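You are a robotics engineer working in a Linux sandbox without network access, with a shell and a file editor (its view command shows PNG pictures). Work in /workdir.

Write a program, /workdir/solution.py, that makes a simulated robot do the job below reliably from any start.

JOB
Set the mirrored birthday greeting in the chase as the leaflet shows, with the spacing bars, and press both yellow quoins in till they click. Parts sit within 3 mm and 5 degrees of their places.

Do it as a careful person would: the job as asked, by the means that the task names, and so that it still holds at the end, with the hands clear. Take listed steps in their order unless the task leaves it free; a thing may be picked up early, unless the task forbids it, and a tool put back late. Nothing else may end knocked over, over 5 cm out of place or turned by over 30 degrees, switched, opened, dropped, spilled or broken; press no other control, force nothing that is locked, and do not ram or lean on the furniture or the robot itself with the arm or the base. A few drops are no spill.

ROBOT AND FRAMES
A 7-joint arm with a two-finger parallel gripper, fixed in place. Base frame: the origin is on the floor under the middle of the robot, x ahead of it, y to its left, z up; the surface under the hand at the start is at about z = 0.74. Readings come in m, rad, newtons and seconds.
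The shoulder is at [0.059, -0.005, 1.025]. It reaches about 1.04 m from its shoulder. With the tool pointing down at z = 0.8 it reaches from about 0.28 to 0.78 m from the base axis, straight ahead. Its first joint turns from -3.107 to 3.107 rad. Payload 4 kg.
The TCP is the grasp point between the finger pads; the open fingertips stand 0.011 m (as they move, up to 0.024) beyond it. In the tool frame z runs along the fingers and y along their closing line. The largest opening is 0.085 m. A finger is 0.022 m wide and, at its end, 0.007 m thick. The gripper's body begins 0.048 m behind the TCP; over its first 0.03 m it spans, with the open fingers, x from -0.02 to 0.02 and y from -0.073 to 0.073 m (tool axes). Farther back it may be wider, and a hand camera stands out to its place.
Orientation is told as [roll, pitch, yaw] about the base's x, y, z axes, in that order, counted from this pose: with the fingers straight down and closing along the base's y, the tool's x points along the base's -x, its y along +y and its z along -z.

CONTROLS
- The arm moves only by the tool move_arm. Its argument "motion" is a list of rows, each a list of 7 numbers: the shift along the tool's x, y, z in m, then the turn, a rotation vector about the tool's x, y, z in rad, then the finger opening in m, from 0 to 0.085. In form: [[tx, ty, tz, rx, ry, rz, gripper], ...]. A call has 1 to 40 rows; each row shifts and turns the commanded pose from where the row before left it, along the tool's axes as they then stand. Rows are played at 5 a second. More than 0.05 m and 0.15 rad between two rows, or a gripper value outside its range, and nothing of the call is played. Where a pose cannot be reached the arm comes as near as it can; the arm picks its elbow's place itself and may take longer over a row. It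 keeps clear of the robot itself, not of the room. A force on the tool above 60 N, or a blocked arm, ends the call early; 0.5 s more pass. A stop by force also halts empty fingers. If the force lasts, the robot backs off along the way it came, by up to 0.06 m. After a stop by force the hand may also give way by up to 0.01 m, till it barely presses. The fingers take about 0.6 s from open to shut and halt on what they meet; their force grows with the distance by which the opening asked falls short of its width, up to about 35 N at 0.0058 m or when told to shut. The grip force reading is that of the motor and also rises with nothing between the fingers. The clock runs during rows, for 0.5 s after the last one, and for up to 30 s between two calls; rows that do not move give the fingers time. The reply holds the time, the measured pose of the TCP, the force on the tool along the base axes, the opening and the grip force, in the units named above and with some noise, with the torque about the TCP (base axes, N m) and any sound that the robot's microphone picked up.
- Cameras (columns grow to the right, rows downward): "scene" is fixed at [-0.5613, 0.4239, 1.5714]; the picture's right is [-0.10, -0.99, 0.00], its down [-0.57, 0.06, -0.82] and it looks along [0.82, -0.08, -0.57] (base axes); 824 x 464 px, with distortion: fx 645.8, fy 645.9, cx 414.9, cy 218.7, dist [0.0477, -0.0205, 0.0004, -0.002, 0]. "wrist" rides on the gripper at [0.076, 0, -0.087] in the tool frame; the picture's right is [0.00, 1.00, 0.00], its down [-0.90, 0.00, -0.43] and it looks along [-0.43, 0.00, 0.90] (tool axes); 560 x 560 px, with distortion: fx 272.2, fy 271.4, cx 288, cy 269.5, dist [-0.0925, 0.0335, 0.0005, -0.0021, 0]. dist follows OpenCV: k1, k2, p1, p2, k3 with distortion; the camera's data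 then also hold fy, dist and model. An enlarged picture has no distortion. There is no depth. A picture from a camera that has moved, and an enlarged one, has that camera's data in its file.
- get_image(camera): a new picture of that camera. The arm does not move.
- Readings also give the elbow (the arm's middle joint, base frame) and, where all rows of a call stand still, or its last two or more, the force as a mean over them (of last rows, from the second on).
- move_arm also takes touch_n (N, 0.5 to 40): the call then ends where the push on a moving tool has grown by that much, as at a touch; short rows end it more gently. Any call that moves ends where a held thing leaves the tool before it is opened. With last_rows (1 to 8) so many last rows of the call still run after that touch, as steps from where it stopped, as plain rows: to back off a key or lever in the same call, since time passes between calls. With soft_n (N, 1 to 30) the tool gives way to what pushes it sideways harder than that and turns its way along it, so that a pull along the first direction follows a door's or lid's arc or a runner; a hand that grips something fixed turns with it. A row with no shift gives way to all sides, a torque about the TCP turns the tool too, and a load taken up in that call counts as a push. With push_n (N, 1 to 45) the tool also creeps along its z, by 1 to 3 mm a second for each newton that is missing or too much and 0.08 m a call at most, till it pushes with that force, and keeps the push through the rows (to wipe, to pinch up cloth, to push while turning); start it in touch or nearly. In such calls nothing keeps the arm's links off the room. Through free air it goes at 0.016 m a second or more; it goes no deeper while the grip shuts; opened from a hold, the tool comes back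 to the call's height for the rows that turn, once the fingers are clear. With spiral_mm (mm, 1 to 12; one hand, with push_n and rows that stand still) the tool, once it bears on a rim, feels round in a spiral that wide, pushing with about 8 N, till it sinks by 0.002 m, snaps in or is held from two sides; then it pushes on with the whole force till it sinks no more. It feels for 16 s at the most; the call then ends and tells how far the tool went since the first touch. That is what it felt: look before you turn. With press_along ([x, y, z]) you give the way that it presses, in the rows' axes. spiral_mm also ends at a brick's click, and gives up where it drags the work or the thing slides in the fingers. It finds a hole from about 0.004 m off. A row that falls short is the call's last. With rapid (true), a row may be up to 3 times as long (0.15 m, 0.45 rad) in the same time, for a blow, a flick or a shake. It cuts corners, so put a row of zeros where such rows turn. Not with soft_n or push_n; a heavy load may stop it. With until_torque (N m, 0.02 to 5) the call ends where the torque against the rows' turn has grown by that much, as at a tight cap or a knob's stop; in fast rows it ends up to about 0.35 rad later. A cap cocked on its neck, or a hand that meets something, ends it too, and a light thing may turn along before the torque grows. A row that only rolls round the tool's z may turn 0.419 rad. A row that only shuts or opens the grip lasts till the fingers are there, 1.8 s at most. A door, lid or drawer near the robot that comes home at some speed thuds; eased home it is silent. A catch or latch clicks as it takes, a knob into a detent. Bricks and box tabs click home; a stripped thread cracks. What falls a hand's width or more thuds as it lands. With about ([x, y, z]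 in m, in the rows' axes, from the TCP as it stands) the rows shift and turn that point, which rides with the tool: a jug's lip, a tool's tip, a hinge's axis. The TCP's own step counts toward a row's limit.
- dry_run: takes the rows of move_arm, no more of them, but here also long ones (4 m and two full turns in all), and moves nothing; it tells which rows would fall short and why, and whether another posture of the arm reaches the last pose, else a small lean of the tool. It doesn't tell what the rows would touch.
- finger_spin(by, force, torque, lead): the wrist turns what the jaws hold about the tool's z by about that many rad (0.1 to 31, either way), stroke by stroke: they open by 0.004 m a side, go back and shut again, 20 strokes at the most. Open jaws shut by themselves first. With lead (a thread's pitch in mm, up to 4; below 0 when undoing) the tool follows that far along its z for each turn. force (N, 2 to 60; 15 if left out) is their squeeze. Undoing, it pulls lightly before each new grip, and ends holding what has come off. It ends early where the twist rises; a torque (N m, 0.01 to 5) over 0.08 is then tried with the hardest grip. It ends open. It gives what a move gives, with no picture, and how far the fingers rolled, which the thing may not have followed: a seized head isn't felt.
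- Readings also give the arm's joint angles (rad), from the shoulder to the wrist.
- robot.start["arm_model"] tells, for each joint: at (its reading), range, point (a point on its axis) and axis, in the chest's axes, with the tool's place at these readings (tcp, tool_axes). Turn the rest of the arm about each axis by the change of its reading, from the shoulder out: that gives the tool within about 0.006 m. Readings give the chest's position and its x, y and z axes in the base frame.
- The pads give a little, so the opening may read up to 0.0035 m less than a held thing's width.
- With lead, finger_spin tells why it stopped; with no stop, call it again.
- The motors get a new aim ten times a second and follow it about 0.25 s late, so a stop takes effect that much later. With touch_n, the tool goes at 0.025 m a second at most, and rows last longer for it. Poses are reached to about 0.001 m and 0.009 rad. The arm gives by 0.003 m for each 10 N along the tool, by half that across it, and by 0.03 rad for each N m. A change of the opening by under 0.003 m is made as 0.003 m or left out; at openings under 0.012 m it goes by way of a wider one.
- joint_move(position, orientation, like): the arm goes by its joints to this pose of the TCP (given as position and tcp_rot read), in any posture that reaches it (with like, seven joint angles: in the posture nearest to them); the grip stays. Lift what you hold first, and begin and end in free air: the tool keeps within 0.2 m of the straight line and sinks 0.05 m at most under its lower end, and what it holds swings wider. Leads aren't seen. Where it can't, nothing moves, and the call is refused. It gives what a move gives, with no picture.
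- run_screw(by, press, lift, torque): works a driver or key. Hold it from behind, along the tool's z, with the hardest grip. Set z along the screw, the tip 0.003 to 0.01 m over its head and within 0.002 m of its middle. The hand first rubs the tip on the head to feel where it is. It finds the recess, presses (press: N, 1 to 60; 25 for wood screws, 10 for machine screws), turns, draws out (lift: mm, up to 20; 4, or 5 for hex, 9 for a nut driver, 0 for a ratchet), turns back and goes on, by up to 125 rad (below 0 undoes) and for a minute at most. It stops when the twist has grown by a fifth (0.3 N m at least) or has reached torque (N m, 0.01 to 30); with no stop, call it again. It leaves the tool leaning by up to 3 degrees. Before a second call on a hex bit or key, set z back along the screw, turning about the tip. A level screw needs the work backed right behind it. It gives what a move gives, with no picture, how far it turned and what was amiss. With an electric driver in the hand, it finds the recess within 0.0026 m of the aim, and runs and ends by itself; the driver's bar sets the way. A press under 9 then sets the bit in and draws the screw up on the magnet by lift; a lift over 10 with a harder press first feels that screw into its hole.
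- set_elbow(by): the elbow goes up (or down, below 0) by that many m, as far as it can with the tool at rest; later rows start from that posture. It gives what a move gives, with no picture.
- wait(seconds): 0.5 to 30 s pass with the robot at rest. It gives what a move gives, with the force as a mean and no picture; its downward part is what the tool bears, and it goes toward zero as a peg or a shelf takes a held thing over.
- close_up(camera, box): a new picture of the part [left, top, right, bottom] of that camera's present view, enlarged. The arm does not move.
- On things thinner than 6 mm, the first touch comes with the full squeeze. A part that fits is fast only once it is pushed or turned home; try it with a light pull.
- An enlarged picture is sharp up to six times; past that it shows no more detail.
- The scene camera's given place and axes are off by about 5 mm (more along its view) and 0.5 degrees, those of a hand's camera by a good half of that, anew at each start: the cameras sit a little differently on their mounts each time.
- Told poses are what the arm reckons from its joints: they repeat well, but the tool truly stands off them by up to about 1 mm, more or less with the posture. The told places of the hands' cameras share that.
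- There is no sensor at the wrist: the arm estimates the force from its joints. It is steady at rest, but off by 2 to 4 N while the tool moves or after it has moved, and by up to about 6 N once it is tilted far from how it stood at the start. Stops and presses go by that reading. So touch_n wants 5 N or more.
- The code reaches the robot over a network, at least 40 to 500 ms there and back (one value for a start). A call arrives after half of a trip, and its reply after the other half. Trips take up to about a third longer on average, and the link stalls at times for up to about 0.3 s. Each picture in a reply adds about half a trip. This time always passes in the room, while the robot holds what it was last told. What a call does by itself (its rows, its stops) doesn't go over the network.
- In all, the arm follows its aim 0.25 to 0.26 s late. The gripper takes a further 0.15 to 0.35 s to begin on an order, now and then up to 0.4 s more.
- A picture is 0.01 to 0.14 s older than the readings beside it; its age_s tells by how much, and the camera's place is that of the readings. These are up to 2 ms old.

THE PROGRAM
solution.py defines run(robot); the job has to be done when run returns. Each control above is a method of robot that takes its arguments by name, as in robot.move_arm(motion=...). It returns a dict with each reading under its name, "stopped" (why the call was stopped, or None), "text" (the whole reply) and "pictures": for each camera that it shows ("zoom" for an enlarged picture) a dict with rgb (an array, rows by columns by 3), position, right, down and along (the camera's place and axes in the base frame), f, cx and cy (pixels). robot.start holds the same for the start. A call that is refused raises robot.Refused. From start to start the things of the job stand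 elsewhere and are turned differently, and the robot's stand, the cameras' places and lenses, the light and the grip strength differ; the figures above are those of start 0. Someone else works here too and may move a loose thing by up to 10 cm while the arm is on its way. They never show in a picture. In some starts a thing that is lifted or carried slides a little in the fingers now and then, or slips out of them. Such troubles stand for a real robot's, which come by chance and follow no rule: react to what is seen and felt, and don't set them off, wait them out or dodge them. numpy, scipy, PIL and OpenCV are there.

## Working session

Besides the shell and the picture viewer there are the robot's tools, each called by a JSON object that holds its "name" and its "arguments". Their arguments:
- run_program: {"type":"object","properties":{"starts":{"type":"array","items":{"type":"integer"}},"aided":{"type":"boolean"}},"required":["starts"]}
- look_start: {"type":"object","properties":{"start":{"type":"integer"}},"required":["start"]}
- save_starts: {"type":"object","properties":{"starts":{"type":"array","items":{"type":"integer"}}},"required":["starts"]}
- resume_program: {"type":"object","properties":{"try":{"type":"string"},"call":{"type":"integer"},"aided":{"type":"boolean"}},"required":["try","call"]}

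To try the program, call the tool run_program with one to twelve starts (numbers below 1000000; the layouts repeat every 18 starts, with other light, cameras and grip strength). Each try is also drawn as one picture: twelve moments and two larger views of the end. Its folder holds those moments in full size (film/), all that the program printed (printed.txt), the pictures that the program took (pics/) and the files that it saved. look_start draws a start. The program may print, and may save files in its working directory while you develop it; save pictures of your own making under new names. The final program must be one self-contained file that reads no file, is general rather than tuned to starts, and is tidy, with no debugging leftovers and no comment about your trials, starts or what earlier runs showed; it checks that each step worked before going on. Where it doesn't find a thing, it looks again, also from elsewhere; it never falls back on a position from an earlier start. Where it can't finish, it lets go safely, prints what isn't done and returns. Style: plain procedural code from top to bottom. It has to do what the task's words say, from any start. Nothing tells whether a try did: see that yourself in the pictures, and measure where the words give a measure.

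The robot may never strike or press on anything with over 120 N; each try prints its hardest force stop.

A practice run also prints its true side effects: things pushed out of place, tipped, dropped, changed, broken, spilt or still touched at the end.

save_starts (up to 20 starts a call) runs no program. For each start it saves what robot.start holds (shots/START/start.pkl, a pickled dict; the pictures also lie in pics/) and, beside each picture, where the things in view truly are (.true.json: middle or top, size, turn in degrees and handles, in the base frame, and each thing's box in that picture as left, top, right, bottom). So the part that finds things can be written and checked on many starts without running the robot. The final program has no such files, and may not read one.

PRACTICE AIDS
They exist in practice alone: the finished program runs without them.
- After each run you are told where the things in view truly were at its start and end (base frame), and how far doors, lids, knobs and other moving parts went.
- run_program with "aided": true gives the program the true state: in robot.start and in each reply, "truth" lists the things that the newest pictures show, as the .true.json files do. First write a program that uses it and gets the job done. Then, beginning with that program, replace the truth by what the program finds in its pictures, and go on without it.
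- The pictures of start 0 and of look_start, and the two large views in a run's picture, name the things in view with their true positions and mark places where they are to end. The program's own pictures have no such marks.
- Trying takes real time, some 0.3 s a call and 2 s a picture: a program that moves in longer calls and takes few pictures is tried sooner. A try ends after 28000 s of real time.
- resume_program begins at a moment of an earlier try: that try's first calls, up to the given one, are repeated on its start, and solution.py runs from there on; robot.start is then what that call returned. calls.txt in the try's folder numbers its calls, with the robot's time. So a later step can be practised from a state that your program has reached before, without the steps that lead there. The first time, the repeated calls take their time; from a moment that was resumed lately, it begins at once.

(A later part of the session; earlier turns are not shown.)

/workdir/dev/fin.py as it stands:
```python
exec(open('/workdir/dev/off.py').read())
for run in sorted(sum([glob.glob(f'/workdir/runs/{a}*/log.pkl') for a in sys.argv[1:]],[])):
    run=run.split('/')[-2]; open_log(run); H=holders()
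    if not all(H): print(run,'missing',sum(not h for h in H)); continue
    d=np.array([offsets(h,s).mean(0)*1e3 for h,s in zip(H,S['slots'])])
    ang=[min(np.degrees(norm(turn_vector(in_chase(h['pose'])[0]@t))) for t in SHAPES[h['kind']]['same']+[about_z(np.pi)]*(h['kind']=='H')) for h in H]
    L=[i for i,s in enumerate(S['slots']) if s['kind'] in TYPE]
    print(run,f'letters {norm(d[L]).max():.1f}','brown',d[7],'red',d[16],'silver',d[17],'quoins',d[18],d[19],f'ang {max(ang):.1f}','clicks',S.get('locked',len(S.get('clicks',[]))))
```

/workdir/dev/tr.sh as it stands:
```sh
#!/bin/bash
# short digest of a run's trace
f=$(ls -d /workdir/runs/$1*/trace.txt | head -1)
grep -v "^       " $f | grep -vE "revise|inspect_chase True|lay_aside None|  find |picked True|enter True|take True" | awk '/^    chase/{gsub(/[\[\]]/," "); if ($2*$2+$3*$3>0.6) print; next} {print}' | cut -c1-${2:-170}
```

{"name": "run_program", "arguments": {"starts": [137,138,140,141,146,147,148,150,152,161,167,171]}}

```text
start 137: the program ran to its end; ended at 2095 s after 957 calls; force stops 0; side effects: none; picture: runs/033_start137/film.png
truly, at the start (base frame, m): steel chase middle [0.543, 0.301, 0.75], turned -43.0 degrees; star block middle [0.796, 0.021, 0.761], turned 107.0 degrees; letter h block middle [0.281, 0.539, 0.761], turned -74.0 degrees; letter a block middle [0.237, 0.506, 0.761], turned 55.0 degrees; letter p block middle [0.376, 0.397, 0.761], turned 33.0 degrees; letter p block middle [0.678, -0.082, 0.752], turned -60.0 degrees; letter y block middle [0.303, 0.407, 0.761], turned -48.0 degrees; star block middle [0.47, 0.443, 0.761], turned -29.0 degrees; letter b block middle [0.436, 0.596, 0.751], turned -51.0 degrees; letter i block middle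 [0.234, 0.383, 0.752], turned 107.0 degrees; letter r block middle [0.791, -0.07, 0.752], turned -50.0 degrees; letter t block middle [0.177, 0.441, 0.752], turned -93.0 degrees; letter h block middle [0.366, 0.617, 0.761], turned -111.0 degrees; letter d block middle [0.688, 0.223, 0.758], turned -86.0 degrees; letter a block middle [0.346, 0.364, 0.761], turned -44.0 degrees; letter y block middle [0.404, 0.462, 0.761], turned -145.0 degrees
truly, at the end (base frame, m): steel chase middle [0.5, 0.264, 0.75], turned -44.0 degrees; star block middle [0.481, 0.339, 0.758], turned -44.0 degrees; letter h block middle [0.569, 0.253, 0.758], turned -44.0 degrees; letter a block middle [0.55, 0.271, 0.758], turned -44.0 degrees; letter p block middle [0.533, 0.288, 0.758], turned -44.0 degrees; letter p block middle [0.518, 0.302, 0.758], turned -44.0 degrees; letter y block middle [0.501, 0.319, 0.758], turned -44.0 degrees; star block middle [0.588, 0.234, 0.758], turned -44.0 degrees; letter b block middle [0.557, 0.197, 0.758], turned -44.0 degrees; letter i block middle [0.545, 0.209, 0.758], turned 136.0 degrees; letter r block middle [0.532, 0.221, 0.758], turned -44.0 degrees; letter t block middle [0.517, 0.236, 0.758], turned -44.0 degrees; letter h block middle [0.501, 0.252, 0.758], turned -44.0 degrees; letter d block middle [0.484, 0.269, 0.758], turned -44.0 degrees; letter a block middle [0.465, 0.287, 0.758], turned -44.0 degrees; letter y block middle [0.446, 0.306, 0.758], turned -44.0 degrees
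The letter H slipped out of the fingers.
The letter Y slipped out of the fingers.
The silver bar slipped out of the fingers.
The quoin slipped out of the fingers.
The forme is set and both quoins have clicked.
steps 56 calls 957 views 259 cpu 101

start 138: the program ran to its end; ended at 1538 s after 767 calls; force stops 0; side effects: none; picture: runs/033_start138/film.png
truly, at the start (base frame, m): steel chase middle [0.48, 0.312, 0.75], turned 61.0 degrees; star block middle [0.599, -0.076, 0.752], turned -36.0 degrees; letter h block middle [0.14, 0.416, 0.756], turned 118.0 degrees; letter a block middle [0.189, 0.45, 0.761], turned 66.0 degrees; letter p block middle [0.351, 0.563, 0.761], turned 31.0 degrees; letter p block middle [0.72, 0.018, 0.761], turned 113.0 degrees; letter y block middle [0.095, 0.507, 0.757], turned 94.0 degrees; star block middle [0.315, 0.411, 0.761], turned -50.0 degrees; letter b block middle [0.349, 0.472, 0.761], turned -125.0 degrees; letter i block middle [0.318, 0.516, 0.761], turned 133.0 degrees; letter r block middle [0.552, -0.021, 0.752], turned -134.0 degrees; letter t block middle [0.258, 0.593, 0.761], turned -68.0 degrees; letter h block middle [0.405, 0.535, 0.757], turned 144.0 degrees; letter d block middle [0.642, 0.242, 0.757], turned -165.0 degrees; letter a block middle [0.27, 0.376, 0.761], turned -77.0 degrees; letter y block middle [0.288, 0.462, 0.761], turned -50.0 degrees
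truly, at the end (base frame, m): steel chase middle [0.48, 0.312, 0.75], turned 61.0 degrees; star block middle [0.414, 0.274, 0.758], turned 61.0 degrees; letter h block middle [0.473, 0.381, 0.758], turned 61.0 degrees; letter a block middle [0.468, 0.272, 0.758], turned 61.0 degrees; letter p block middle [0.439, 0.319, 0.758], turned 61.0 degrees; letter p block middle [0.449, 0.338, 0.758], turned 61.0 degrees; letter y block middle [0.428, 0.299, 0.758], turned 61.0 degrees; star block middle [0.486, 0.405, 0.758], turned 61.0 degrees; letter b block middle [0.53, 0.385, 0.758], turned 61.0 degrees; letter i block middle [0.522, 0.37, 0.758], turned 61.0 degrees; letter r block middle [0.513, 0.355, 0.758], turned 61.0 degrees; letter t block middle [0.503, 0.336, 0.758], turned 61.0 degrees; letter h block middle [0.492, 0.317, 0.758], turned 61.0 degrees; letter d block middle [0.48, 0.295, 0.758], turned 61.0 degrees; letter a block middle [0.461, 0.359, 0.758], turned 61.0 degrees; letter y block middle [0.455, 0.249, 0.758], turned 61.0 degrees
The letter D slipped out of the fingers.
The forme is set and both quoins have clicked.
steps 47 calls 767 views 201 cpu 82

start 140: the program ran to its end; ended at 1604 s after 770 calls; force stops 0; side effects: none; picture: runs/033_start140/film.png
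truly, at the start (base frame, m): steel chase middle [0.441, 0.418, 0.75], turned -124.0 degrees; star block middle [0.55, 0.15, 0.761], turned -44.0 degrees; letter h block middle [0.249, 0.647, 0.761], turned 132.0 degrees; letter a block middle [0.196, 0.621, 0.761], turned 37.0 degrees; letter p block middle [0.294, 0.694, 0.761], turned -55.0 degrees; letter p block middle [0.546, 0.081, 0.757], turned 171.0 degrees; letter y block middle [0.356, 0.576, 0.761], turned -142.0 degrees; star block middle [0.275, 0.501, 0.761], turned -2.0 degrees; letter b block middle [0.073, 0.584, 0.761], turned 65.0 degrees; letter i block middle [0.207, 0.667, 0.761], turned -112.0 degrees; letter r block middle [0.704, 0.118, 0.761], turned 11.0 degrees; letter t block middle [0.168, 0.572, 0.761], turned 169.0 degrees; letter h block middle [0.227, 0.705, 0.761], turned -43.0 degrees; letter d block middle [0.508, 0.192, 0.761], turned -51.0 degrees; letter a block middle [0.206, 0.486, 0.761], turned -1.0 degrees; letter y block middle [0.262, 0.567, 0.761], turned -48.0 degrees
truly, at the end (base frame, m): steel chase middle [0.441, 0.418, 0.75], turned -124.0 degrees; star block middle [0.426, 0.327, 0.758], turned -124.0 degrees; letter h block middle [0.429, 0.415, 0.758], turned -124.0 degrees; letter a block middle [0.456, 0.37, 0.758], turned -124.0 degrees; letter p block middle [0.47, 0.39, 0.758], turned -124.0 degrees; letter p block middle [0.481, 0.407, 0.758], turned -124.0 degrees; letter y block middle [0.472, 0.479, 0.758], turned -124.0 degrees; star block middle [0.511, 0.45, 0.758], turned -124.0 degrees; letter b block middle [0.385, 0.351, 0.758], turned -124.0 degrees; letter i block middle [0.394, 0.365, 0.758], turned 56.0 degrees; letter r block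 middle [0.404, 0.379, 0.758], turned -124.0 degrees; letter t block middle [0.416, 0.397, 0.758], turned -124.0 degrees; letter h block middle [0.442, 0.349, 0.758], turned -124.0 degrees; letter d block middle [0.442, 0.435, 0.758], turned -124.0 degrees; letter a block middle [0.457, 0.457, 0.758], turned -124.0 degrees; letter y block middle [0.495, 0.427, 0.758], turned -124.0 degrees
The letter D slipped out of the fingers.
The forme is set and both quoins have clicked.
steps 47 calls 770 views 196 cpu 82

start 141: the program ran to its end; ended at 1787 s after 841 calls; force stops 0; side effects: none; picture: runs/033_start141/film.png
truly, at the start (base frame, m): steel chase middle [0.52, -0.032, 0.75], turned 131.0 degrees; star block middle [0.38, -0.272, 0.761], turned -5.0 degrees; letter h block middle [0.492, 0.284, 0.761], turned -96.0 degrees; letter a block middle [0.353, 0.305, 0.752], turned 179.0 degrees; letter p block middle [0.59, 0.297, 0.761], turned -167.0 degrees; letter p block middle [0.416, -0.473, 0.752], turned 173.0 degrees; letter y block middle [0.53, 0.376, 0.761], turned -100.0 degrees; star block middle [0.533, 0.139, 0.761], turned -76.0 degrees; letter b block middle [0.605, 0.24, 0.761], turned -3.0 degrees; letter i block middle [0.493, 0.236, 0.761], turned 67.0 degrees; letter r block middle [0.45, -0.352, 0.761], turned 11.0 degrees; letter t block middle [0.552, 0.231, 0.761], turned -69.0 degrees; letter h block middle [0.611, 0.392, 0.757], turned -162.0 degrees; letter d block middle [0.433, -0.229, 0.761], turned -3.0 degrees; letter a block middle [0.382, 0.176, 0.761], turned 85.0 degrees; letter y block middle [0.433, 0.392, 0.756], turned 93.0 degrees
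truly, at the end (base frame, m): steel chase middle [0.52, -0.032, 0.75], turned 131.0 degrees; star block middle [0.435, 0.005, 0.758], turned 131.0 degrees; letter h block middle [0.453, -0.016, 0.758], turned 131.0 degrees; letter a block middle [0.47, -0.035, 0.758], turned 131.0 degrees; letter p block middle [0.485, -0.053, 0.758], turned 131.0 degrees; letter p block middle [0.499, -0.069, 0.758], turned 131.0 degrees; letter y block middle [0.515, -0.086, 0.758], turned 131.0 degrees; star block middle [0.533, -0.107, 0.758], turned 131.0 degrees; letter b block middle [0.468, 0.039, 0.758], turned 131.0 degrees; letter i block middle [0.48, 0.027, 0.758], turned 131.0 degrees; letter r block middle [0.491, 0.013, 0.758], turned 131.0 degrees; letter t block middle [0.505, -0.003, 0.758], turned 131.0 degrees; letter h block middle [0.52, -0.019, 0.758], turned 131.0 degrees; letter d block middle [0.536, -0.038, 0.758], turned 131.0 degrees; letter a block middle [0.553, -0.057, 0.758], turned 131.0 degrees; letter y block middle [0.571, -0.077, 0.758], turned 131.0 degrees
The star block slipped out of the fingers.
The brown bar slipped out of the fingers.
The quoin slipped out of the fingers.
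The forme is set and both quoins have clicked.
steps 51 calls 841 views 225 cpu 88

start 146: the program ran to its end; ended at 1857 s after 865 calls; force stops 0; side effects: none; picture: runs/033_start146/film.png
truly, at the start (base frame, m): steel chase middle [0.434, 0.418, 0.75], turned 26.0 degrees; star block middle [0.666, 0.051, 0.761], turned -32.0 degrees; letter h block middle [0.137, 0.479, 0.752], turned 155.0 degrees; letter a block middle [0.112, 0.598, 0.761], turned -43.0 degrees; letter p block middle [0.393, 0.592, 0.761], turned -176.0 degrees; letter p block middle [0.623, 0.151, 0.761], turned -161.0 degrees; letter y block middle [0.233, 0.444, 0.761], turned 172.0 degrees; star block middle [0.206, 0.525, 0.761], turned -141.0 degrees; letter b block middle [0.312, 0.586, 0.761], turned -120.0 degrees; letter i block middle [0.27, 0.628, 0.761], turned -65.0 degrees; letter r block middle [0.525, 0.06, 0.752], turned -90.0 degrees; letter t block middle [0.222, 0.571, 0.761], turned 59.0 degrees; letter h block middle [0.334, 0.691, 0.752], turned -126.0 degrees; letter d block middle [0.538, 0.206, 0.761], turned -138.0 degrees; letter a block middle [0.158, 0.686, 0.761], turned 100.0 degrees; letter y block middle [0.211, 0.76, 0.758], turned 35.0 degrees
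truly, at the end (base frame, m): steel chase middle [0.435, 0.418, 0.75], turned 26.0 degrees; star block middle [0.358, 0.425, 0.758], turned 26.0 degrees; letter h block middle [0.468, 0.478, 0.758], turned 26.0 degrees; letter a block middle [0.401, 0.392, 0.758], turned 26.0 degrees; letter p block middle [0.405, 0.447, 0.758], turned 26.0 degrees; letter p block middle [0.423, 0.457, 0.758], turned 26.0 degrees; letter y block middle [0.383, 0.437, 0.758], turned 26.0 degrees; star block middle [0.492, 0.49, 0.758], turned 26.0 degrees; letter b block middle [0.517, 0.449, 0.758], turned 26.0 degrees; letter i block middle [0.502, 0.441, 0.758], turned -154.0 degrees; letter r block middle [0.486, 0.434, 0.758], turned 26.0 degrees; letter t block middle [0.466, 0.424, 0.758], turned 26.0 degrees; letter h block middle [0.447, 0.415, 0.758], turned 26.0 degrees; letter d block middle [0.425, 0.404, 0.758], turned 26.0 degrees; letter a block middle [0.445, 0.467, 0.758], turned 26.0 degrees; letter y block middle [0.377, 0.381, 0.758], turned 26.0 degrees
The forme is set and both quoins have clicked.
steps 51 calls 865 views 234 cpu 126

start 147: the program ran to its end; ended at 1656 s after 817 calls; force stops 0; side effects: none; picture: runs/033_start147/film.png
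truly, at the start (base frame, m): steel chase middle [0.425, 0.381, 0.75], turned 34.0 degrees; star block middle [0.502, 0.018, 0.752], turned -26.0 degrees; letter h block middle [0.158, 0.572, 0.761], turned -48.0 degrees; letter a block middle [0.098, 0.585, 0.761], turned 29.0 degrees; letter p block middle [0.136, 0.449, 0.761], turned -145.0 degrees; letter p block middle [0.539, -0.015, 0.752], turned -56.0 degrees; letter y block middle [0.261, 0.573, 0.761], turned 28.0 degrees; star block middle [0.286, 0.633, 0.757], turned 19.0 degrees; letter b block middle [0.321, 0.528, 0.761], turned 158.0 degrees; letter i block middle [0.086, 0.489, 0.761], turned 15.0 degrees; letter r block middle [0.602, 0.002, 0.761], turned 46.0 degrees; letter t block middle [0.129, 0.528, 0.761], turned -148.0 degrees; letter h block middle [0.133, 0.677, 0.761], turned -11.0 degrees; letter d block middle [0.461, 0.163, 0.761], turned 51.0 degrees; letter a block middle [0.186, 0.477, 0.761], turned -180.0 degrees; letter y block middle [0.217, 0.647, 0.761], turned -39.0 degrees
truly, at the end (base frame, m): steel chase middle [0.425, 0.381, 0.75], turned 34.0 degrees; star block middle [0.471, 0.461, 0.758], turned 34.0 degrees; letter h block middle [0.449, 0.446, 0.758], turned 34.0 degrees; letter a block middle [0.428, 0.432, 0.758], turned 34.0 degrees; letter p block middle [0.391, 0.406, 0.758], turned 34.0 degrees; letter p block middle [0.408, 0.418, 0.758], turned 34.0 degrees; letter y block middle [0.374, 0.336, 0.758], turned 34.0 degrees; star block middle [0.348, 0.377, 0.758], turned 34.0 degrees; letter b block middle [0.502, 0.424, 0.758], turned 34.0 degrees; letter i block middle [0.488, 0.414, 0.758], turned 34.0 degrees; letter r block middle [0.473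, 0.404, 0.758], turned 34.0 degrees; letter t block middle [0.455, 0.392, 0.758], turned 34.0 degrees; letter h block middle [0.437, 0.38, 0.758], turned 34.0 degrees; letter d block middle [0.417, 0.366, 0.758], turned 34.0 degrees; letter a block middle [0.396, 0.351, 0.758], turned 34.0 degrees; letter y block middle [0.371, 0.393, 0.758], turned 34.0 degrees
The grip on the letter Y missed.
The forme is set and both quoins have clicked.
steps 49 calls 817 views 213 cpu 92

start 148: the program ran to its end; ended at 1897 s after 820 calls; force stops 0; side effects: none; picture: runs/033_start148/film.png
truly, at the start (base frame, m): steel chase middle [0.571, 0.286, 0.75], turned -135.0 degrees; star block middle [0.738, 0.068, 0.761], turned -9.0 degrees; letter h block middle [0.319, 0.509, 0.761], turned -52.0 degrees; letter a block middle [0.326, 0.597, 0.761], turned -49.0 degrees; letter p block middle [0.381, 0.411, 0.761], turned -112.0 degrees; letter p block middle [0.661, 0.059, 0.761], turned -58.0 degrees; letter y block middle [0.285, 0.397, 0.761], turned -80.0 degrees; star block middle [0.459, 0.436, 0.761], turned 165.0 degrees; letter b block middle [0.347, 0.363, 0.761], turned -164.0 degrees; letter i block middle [0.224, 0.497, 0.761], turned -76.0 degrees; letter r block middle [0.681, 0.01, 0.761], turned 135.0 degrees; letter t block middle [0.262, 0.456, 0.761], turned -41.0 degrees; letter h block middle [0.371, 0.641, 0.758], turned 170.0 degrees; letter d block middle [0.604, 0.101, 0.761], turned 117.0 degrees; letter a block middle [0.18, 0.524, 0.758], turned -109.0 degrees; letter y block middle [0.47, 0.535, 0.758], turned 127.0 degrees
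truly, at the end (base frame, m): steel chase middle [0.571, 0.286, 0.75], turned -135.0 degrees; star block middle [0.54, 0.199, 0.758], turned -135.0 degrees; letter h block middle [0.56, 0.218, 0.758], turned -135.0 degrees; letter a block middle [0.578, 0.236, 0.758], turned -135.0 degrees; letter p block middle [0.609, 0.268, 0.758], turned -135.0 degrees; letter p block middle [0.594, 0.253, 0.758], turned -135.0 degrees; letter y block middle [0.626, 0.284, 0.758], turned -135.0 degrees; star block middle [0.646, 0.304, 0.758], turned -135.0 degrees; letter b block middle [0.504, 0.23, 0.758], turned -135.0 degrees; letter i block middle [0.516, 0.242, 0.758], turned -135.0 degrees; letter r block middle [0.528, 0.254, 0.758], turned -135.0 degrees; letter t block middle [0.543, 0.269, 0.758], turned -135.0 degrees; letter h block middle [0.559, 0.285, 0.758], turned -135.0 degrees; letter d block middle [0.576, 0.302, 0.758], turned -135.0 degrees; letter a block middle [0.594, 0.321, 0.758], turned -135.0 degrees; letter y block middle [0.613, 0.339, 0.758], turned -135.0 degrees
The forme is set and both quoins have clicked.
steps 52 calls 820 views 211 cpu 89

start 150: the program ran to its end; ended at 1730 s after 781 calls; force stops 0; side effects: none; picture: runs/033_start150/film.png
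truly, at the start (base frame, m): steel chase middle [0.527, -0.129, 0.75], turned -41.0 degrees; star block middle [0.327, -0.539, 0.752], turned -112.0 degrees; letter h block middle [0.43, 0.161, 0.761], turned -70.0 degrees; letter a block middle [0.387, 0.226, 0.761], turned 3.0 degrees; letter p block middle [0.594, 0.167, 0.761], turned 125.0 degrees; letter p block middle [0.31, -0.437, 0.752], turned -111.0 degrees; letter y block middle [0.598, 0.274, 0.761], turned -50.0 degrees; star block middle [0.475, 0.051, 0.761], turned -44.0 degrees; letter b block middle [0.499, 0.128, 0.761], turned -19.0 degrees; letter i block middle [0.526, 0.222, 0.761], turned -169.0 degrees; letter r block middle [0.465, -0.506, 0.761], turned -83.0 degrees; letter t block middle [0.337, 0.146, 0.752], turned 45.0 degrees; letter h block middle [0.563, 0.099, 0.761], turned 66.0 degrees; letter d block middle [0.396, -0.355, 0.761], turned 69.0 degrees; letter a block middle [0.412, 0.062, 0.761], turned 1.0 degrees; letter y block middle [0.554, 0.035, 0.761], turned 121.0 degrees
truly, at the end (base frame, m): steel chase middle [0.527, -0.129, 0.75], turned -41.0 degrees; star block middle [0.503, -0.057, 0.758], turned -41.0 degrees; letter h block middle [0.529, -0.142, 0.758], turned -41.0 degrees; letter a block middle [0.491, -0.109, 0.758], turned -41.0 degrees; letter p block middle [0.558, -0.104, 0.758], turned -41.0 degrees; letter p block middle [0.542, -0.09, 0.758], turned -41.0 degrees; letter y block middle [0.47, -0.092, 0.758], turned -41.0 degrees; star block middle [0.616, -0.153, 0.758], turned -41.0 degrees; letter b block middle [0.588, -0.192, 0.758], turned -41.0 degrees; letter i block middle [0.575, -0.181, 0.758], turned -41.0 degrees; letter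 r block middle [0.562, -0.17, 0.758], turned -41.0 degrees; letter t block middle [0.546, -0.156, 0.758], turned -41.0 degrees; letter h block middle [0.596, -0.136, 0.758], turned -41.0 degrees; letter d block middle [0.51, -0.126, 0.758], turned -41.0 degrees; letter a block middle [0.576, -0.119, 0.758], turned -41.0 degrees; letter y block middle [0.524, -0.075, 0.758], turned -41.0 degrees
The grip on the letter H missed.
The silver bar caught on its way in.
The forme is set and both quoins have clicked.
steps 47 calls 781 views 204 cpu 75

start 152: the program ran to its end; ended at 1786 s after 837 calls; force stops 0; side effects: none; picture: runs/033_start152/film.png
truly, at the start (base frame, m): steel chase middle [0.479, 0.353, 0.75], turned 105.0 degrees; star block middle [0.478, 0.038, 0.752], turned -15.0 degrees; letter h block middle [0.213, 0.543, 0.761], turned -54.0 degrees; letter a block middle [0.115, 0.537, 0.761], turned -47.0 degrees; letter p block middle [0.292, 0.604, 0.761], turned 157.0 degrees; letter p block middle [0.61, 0.076, 0.761], turned 23.0 degrees; letter y block middle [0.38, 0.512, 0.761], turned -51.0 degrees; star block middle [0.232, 0.337, 0.757], turned 13.0 degrees; letter b block middle [0.34, 0.579, 0.761], turned -126.0 degrees; letter i block middle [0.186, 0.609, 0.761], turned -48.0 degrees; letter r block middle [0.534, 0.067, 0.761], turned -31.0 degrees; letter t block middle [0.158, 0.507, 0.761], turned -149.0 degrees; letter h block middle [0.265, 0.516, 0.761], turned 157.0 degrees; letter d block middle [0.544, 0.132, 0.761], turned -147.0 degrees; letter a block middle [0.214, 0.442, 0.761], turned -137.0 degrees; letter y block middle [0.334, 0.454, 0.761], turned 175.0 degrees
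truly, at the end (base frame, m): steel chase middle [0.479, 0.353, 0.75], turned 105.0 degrees; star block middle [0.419, 0.423, 0.758], turned 105.0 degrees; letter h block middle [0.426, 0.397, 0.758], turned 105.0 degrees; letter a block middle [0.497, 0.315, 0.758], turned 105.0 degrees; letter p block middle [0.444, 0.329, 0.758], turned 105.0 degrees; letter p block middle [0.439, 0.349, 0.758], turned 105.0 degrees; letter y block middle [0.504, 0.29, 0.758], turned 105.0 degrees; star block middle [0.457, 0.279, 0.758], turned 105.0 degrees; letter b block middle [0.464, 0.44, 0.758], turned 105.0 degrees; letter i block middle [0.469, 0.423, 0.758], turned -75.0 degrees; letter r block middle [0.473, 0.406, 0.758], turned 105.0 degrees; letter t block middle [0.479, 0.386, 0.758], turned 105.0 degrees; letter h block middle [0.484, 0.364, 0.758], turned 105.0 degrees; letter d block middle [0.491, 0.341, 0.758], turned 105.0 degrees; letter a block middle [0.432, 0.373, 0.758], turned 105.0 degrees; letter y block middle [0.45, 0.306, 0.758], turned 105.0 degrees
The quoin caught on its way in.
The forme is set and both quoins have clicked.
steps 44 calls 837 views 231 cpu 95

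start 161: the program ran to its end; ended at 2019 s after 966 calls; force stops 0; side effects: none; picture: runs/033_start161/film.png
truly, at the start (base frame, m): steel chase middle [0.5, 0.346, 0.75], turned -45.0 degrees; star block middle [0.596, -0.019, 0.752], turned -6.0 degrees; letter h block middle [0.281, 0.522, 0.761], turned -13.0 degrees; letter a block middle [0.199, 0.417, 0.752], turned -107.0 degrees; letter p block middle [0.38, 0.639, 0.75], turned 59.0 degrees; letter p block middle [0.696, 0.054, 0.761], turned 18.0 degrees; letter y block middle [0.156, 0.513, 0.761], turned -83.0 degrees; star block middle [0.337, 0.412, 0.761], turned 82.0 degrees; letter b block middle [0.436, 0.591, 0.751], turned -79.0 degrees; letter i block middle [0.203, 0.542, 0.761], turned 91.0 degrees; letter r block middle [0.624, 0.098, 0.761], turned -46.0 degrees; letter t block middle [0.247, 0.482, 0.761], turned -150.0 degrees; letter h block middle [0.301, 0.687, 0.761], turned -139.0 degrees; letter d block middle [0.606, 0.211, 0.758], turned -10.0 degrees; letter a block middle [0.477, 0.528, 0.758], turned -25.0 degrees; letter y block middle [0.313, 0.341, 0.758], turned 2.0 degrees
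truly, at the end (base frame, m): steel chase middle [0.5, 0.346, 0.75], turned -45.0 degrees; star block middle [0.587, 0.315, 0.758], turned -45.0 degrees; letter h block middle [0.568, 0.334, 0.758], turned -45.0 degrees; letter a block middle [0.55, 0.352, 0.758], turned -45.0 degrees; letter p block middle [0.519, 0.384, 0.758], turned -45.0 degrees; letter p block middle [0.533, 0.369, 0.758], turned -45.0 degrees; letter y block middle [0.447, 0.388, 0.758], turned -45.0 degrees; star block middle [0.482, 0.42, 0.758], turned -45.0 degrees; letter b block middle [0.556, 0.278, 0.758], turned -45.0 degrees; letter i block middle [0.544, 0.29, 0.758], turned 135.0 degrees; letter r block middle [0.532, 0.303, 0.758], turned -45.0 degrees; letter t block middle [0.517, 0.318, 0.758], turned -45.0 degrees; letter h block middle [0.501, 0.333, 0.758], turned -45.0 degrees; letter d block middle [0.484, 0.351, 0.758], turned -45.0 degrees; letter a block middle [0.465, 0.369, 0.758], turned -45.0 degrees; letter y block middle [0.502, 0.401, 0.758], turned -45.0 degrees
The grip on the letter H missed.
The forme is set and both quoins have clicked.
steps 55 calls 966 views 262 cpu 107

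start 167: the program ran to its end; ended at 1760 s after 848 calls; force stops 0; side effects: none; picture: runs/033_start167/film.png
truly, at the start (base frame, m): steel chase middle [0.571, 0.383, 0.75], turned -46.0 degrees; star block middle [0.619, 0.077, 0.756], turned -144.0 degrees; letter h block middle [0.285, 0.569, 0.761], turned 55.0 degrees; letter a block middle [0.216, 0.464, 0.752], turned -139.0 degrees; letter p block middle [0.176, 0.542, 0.761], turned 106.0 degrees; letter p block middle [0.694, 0.105, 0.761], turned 131.0 degrees; letter y block middle [0.409, 0.565, 0.761], turned 104.0 degrees; star block middle [0.438, 0.485, 0.761], turned 173.0 degrees; letter b block middle [0.472, 0.565, 0.761], turned -32.0 degrees; letter i block middle [0.303, 0.49, 0.761], turned 28.0 degrees; letter r block middle [0.834, 0.042, 0.755], turned 175.0 degrees; letter t block middle [0.261, 0.513, 0.761], turned -35.0 degrees; letter h block middle [0.292, 0.683, 0.761], turned -63.0 degrees; letter d block middle [0.603, 0.166, 0.761], turned 171.0 degrees; letter a block middle [0.256, 0.642, 0.761], turned -140.0 degrees; letter y block middle [0.35, 0.51, 0.761], turned 64.0 degrees
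truly, at the end (base frame, m): steel chase middle [0.571, 0.383, 0.75], turned -46.0 degrees; star block middle [0.657, 0.35, 0.758], turned -46.0 degrees; letter h block middle [0.639, 0.37, 0.758], turned -46.0 degrees; letter a block middle [0.536, 0.407, 0.758], turned -46.0 degrees; letter p block middle [0.59, 0.421, 0.758], turned -46.0 degrees; letter p block middle [0.604, 0.406, 0.758], turned -46.0 degrees; letter y block middle [0.518, 0.427, 0.758], turned -46.0 degrees; star block middle [0.554, 0.458, 0.758], turned -46.0 degrees; letter b block middle [0.625, 0.314, 0.758], turned -46.0 degrees; letter i block middle [0.613, 0.327, 0.758], turned -46.0 degrees; letter r block middle [0.601, 0.339, 0.758], turned -46.0 degrees; letter t block middle [0.587, 0.355, 0.758], turned -46.0 degrees; letter h block middle [0.571, 0.371, 0.758], turned -46.0 degrees; letter d block middle [0.554, 0.389, 0.758], turned -46.0 degrees; letter a block middle [0.621, 0.388, 0.758], turned -46.0 degrees; letter y block middle [0.574, 0.438, 0.758], turned -46.0 degrees
The red bar caught on its way in.
The forme is set and both quoins have clicked.
steps 48 calls 848 views 218 cpu 80

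start 171: the program ran to its end; ended at 1904 s after 847 calls; force stops 0; side effects: none; picture: runs/033_start171/film.png
truly, at the start (base frame, m): steel chase middle [0.445, 0.358, 0.75], turned -47.0 degrees; star block middle [0.579, -0.038, 0.752], turned 175.0 degrees; letter h block middle [0.158, 0.503, 0.761], turned 38.0 degrees; letter a block middle [0.112, 0.527, 0.761], turned -43.0 degrees; letter p block middle [0.241, 0.318, 0.75], turned 90.0 degrees; letter p block middle [0.526, -0.005, 0.752], turned 12.0 degrees; letter y block middle [0.29, 0.525, 0.761], turned -135.0 degrees; star block middle [0.373, 0.515, 0.761], turned -24.0 degrees; letter b block middle [0.358, 0.572, 0.758], turned -63.0 degrees; letter i block middle [0.216, 0.562, 0.761], turned 136.0 degrees; letter r block middle [0.537, 0.096, 0.761], turned -87.0 degrees; letter t block middle [0.113, 0.456, 0.758], turned 175.0 degrees; letter h block middle [0.272, 0.639, 0.761], turned 141.0 degrees; letter d block middle [0.513, 0.158, 0.761], turned 98.0 degrees; letter a block middle [0.289, 0.433, 0.761], turned -42.0 degrees; letter y block middle [0.196, 0.409, 0.761], turned 155.0 degrees
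truly, at the end (base frame, m): steel chase middle [0.445, 0.358, 0.75], turned -47.0 degrees; star block middle [0.43, 0.433, 0.758], turned -47.0 degrees; letter h block middle [0.513, 0.343, 0.758], turned -47.0 degrees; letter a block middle [0.495, 0.362, 0.758], turned -47.0 degrees; letter p block middle [0.465, 0.395, 0.758], turned -47.0 degrees; letter p block middle [0.479, 0.379, 0.758], turned -47.0 degrees; letter y block middle [0.449, 0.412, 0.758], turned -47.0 degrees; star block middle [0.531, 0.323, 0.758], turned -47.0 degrees; letter b block middle [0.498, 0.288, 0.758], turned -47.0 degrees; letter i block middle [0.487, 0.3, 0.758], turned -47.0 degrees; letter r block middle [0.475, 0.313, 0.758], turned -47.0 degrees; letter t block middle [0.46, 0.329, 0.758], turned -47.0 degrees; letter h block middle [0.445, 0.345, 0.758], turned -47.0 degrees; letter d block middle [0.429, 0.363, 0.758], turned -47.0 degrees; letter a block middle [0.411, 0.382, 0.758], turned -47.0 degrees; letter y block middle [0.393, 0.402, 0.758], turned -47.0 degrees
The grip on the letter P missed.
The forme is set and both quoins have clicked.
steps 49 calls 847 views 224 cpu 85
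```

```bash
cd /workdir/dev && python3 fin.py 033 | cut -c1-175; grep -c draw_chase ../runs/03[0-3]*/trace.txt | grep -v ":0"; ./tr.sh 033_start137 130 | grep -E "^    chase|draw|gauge" | head -5; echo; ./tr.sh 033_start152 140 | grep -B8 -A12 "PRINT The quoin"
```

```text
033_start137 letters 0.5 brown [-0.2   0.15 -0.  ] red [ 0.69 -0.18  0.  ] silver [ 0.72  0.06 -0.01] quoins [-0.03 -0.4  -0.01] [-0.18 -0.42 -0.01] ang 0.9 clicks 2
033_start138 letters 1.2 brown [ 0.45  0.01 -0.01] red [ 0.33 -0.19 -0.03] silver [ 0.49  0.13 -0.02] quoins [ 0.15 -0.4  -0.02] [-0.03 -0.6  -0.03] ang 0.8 clicks 2
033_start140 letters 0.5 brown [-0.08 -0.01  0.  ] red [-0.54 -0.2   0.  ] silver [-0.02  0.38  0.01] quoins [ 0.19 -0.44  0.01] [ 0.04 -0.43  0.01] ang 0.6 clicks 2
033_start141 letters 0.3 brown [ 0.33 -0.36  0.01] red [ 1.03 -0.14  0.01] silver [0.99 0.58 0.01] quoins [ 0.09 -0.41  0.01] [ 0.07 -0.35  0.01] ang 0.5 clicks 2
033_start146 letters 0.4 brown [ 0.13  0.53 -1.13] red [ 0.58 -0.05 -0.01] silver [ 0.63  0.58 -0.01] quoins [ 0.01 -0.37 -0.01] [-0.02 -0.44 -0.01] ang 2.7 clicks 2
033_start147 letters 0.4 brown [-0.2   0.16 -0.01] red [ 0.89 -0.18 -0.01] silver [ 0.37  0.47 -0.01] quoins [ 0.01 -0.47 -0.01] [-0.09 -0.5  -0.01] ang 0.9 clicks 2
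033_start148 letters 0.3 brown [ 0.12 -0.02  0.  ] red [ 0.99 -0.25 -0.  ] silver [-0.43  0.37 -0.  ] quoins [ 0.21 -0.47 -0.  ] [ 0.07 -0.43 -0.01] ang 0.5 clicks 2
033_start150 letters 0.4 brown [ 0.34  0.44 -0.01] red [ 0.39 -0.27 -0.02] silver [ 0.72  0.52 -0.02] quoins [ 0.15 -0.42 -0.01] [-0.02 -0.49 -0.02] ang 1.0 clicks 2
033_start152 letters 0.5 brown [ 0.12  0.85 -0.  ] red [ 0.97  0.02 -0.  ] silver [ 0.14  0.48 -0.01] quoins [ 0.09 -0.37 -0.01] [-0.17 -0.37 -0.01] ang 0.8 clicks 2
033_start161 letters 0.4 brown [-0.08  0.02 -0.01] red [ 0.98 -0.33 -0.02] silver [ 0.74  0.35 -0.02] quoins [ 0.15 -0.33 -0.01] [-0.06 -0.39 -0.02] ang 0.8 clicks 2
033_start167 letters 0.5 brown [ 0.17  0.01 -0.  ] red [ 0.89 -0.34 -0.01] silver [ 0.67  0.58 -0.  ] quoins [ 0.11 -0.21 -0.  ] [-0.15 -0.45 -0.01] ang 0.9 clicks 2
033_start171 letters 1.1 brown [ 0.1   0.59 -0.  ] red [ 0.94 -0.37 -0.01] silver [ 1.05 -0.08 -0.01] quoins [ 0.12 -0.55 -0.01] [-0.1  -0.24 -0.01] ang 1.5 clicks 2
  gauge (np.True_, np.float64(0.7397570709250924), array([-0.39, -0.83, -3.79]), array([0.54, 0.3 , 0.75]), [(array([0.72, 0.6 , 0
    chase   -5.75 -56.05  -1.35
    chase  -1.12  0.21  -0.01
    chase   1.07 -0.27  0.05
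    chase  -0.83 -0.03  0.01

  examine quo:0.84 at(680.3,-24.0,15.4) y164.3 t17
  pick quo:0.84 at(680.3,-24.0,15.4) y164.3 t17 lean 17 w 16 open 34 askew 0 tip [ 0.   0.  -1.5]
    load 218 True shift [-1.11 -0.2   1.06] turn [-0.   -0.27 -0.04]
STEP 40 call 795 slot 18 quoin quo:0.83 in(46.3,-49.0,6.7) y-180.0 t4 [ 0.26 -0.43  1.66] cpu 89
STEP 41 call 803 slot 19 quoin None None cpu 91
  examine quo:0.69 at(560.4,-26.7,8.9) y141.0 t1
  pick quo:0.69 at(560.4,-26.7,8.9) y141.0 t1 lean 1 w 16 open 34 askew 0 tip [ 0.   0.  -1.5]
    load 225 True shift [-3.36 -0.04  1.03] turn [-0.01 -0.57  0.18]
PRINT The quoin caught on its way in.
    load 226 True shift [0.14 0.05 0.23] turn [-0.01 -0.47  0.05]
STEP 42 call 827 slot 19 quoin quo:0.76 in(-46.3,-49.2,6.1) y-179.9 t3 [-0.31 -0.54  1.15] cpu 94
PRINT The forme is set and both quoins have clicked.
PRINT steps 44 calls 837 views 231 cpu 95
```

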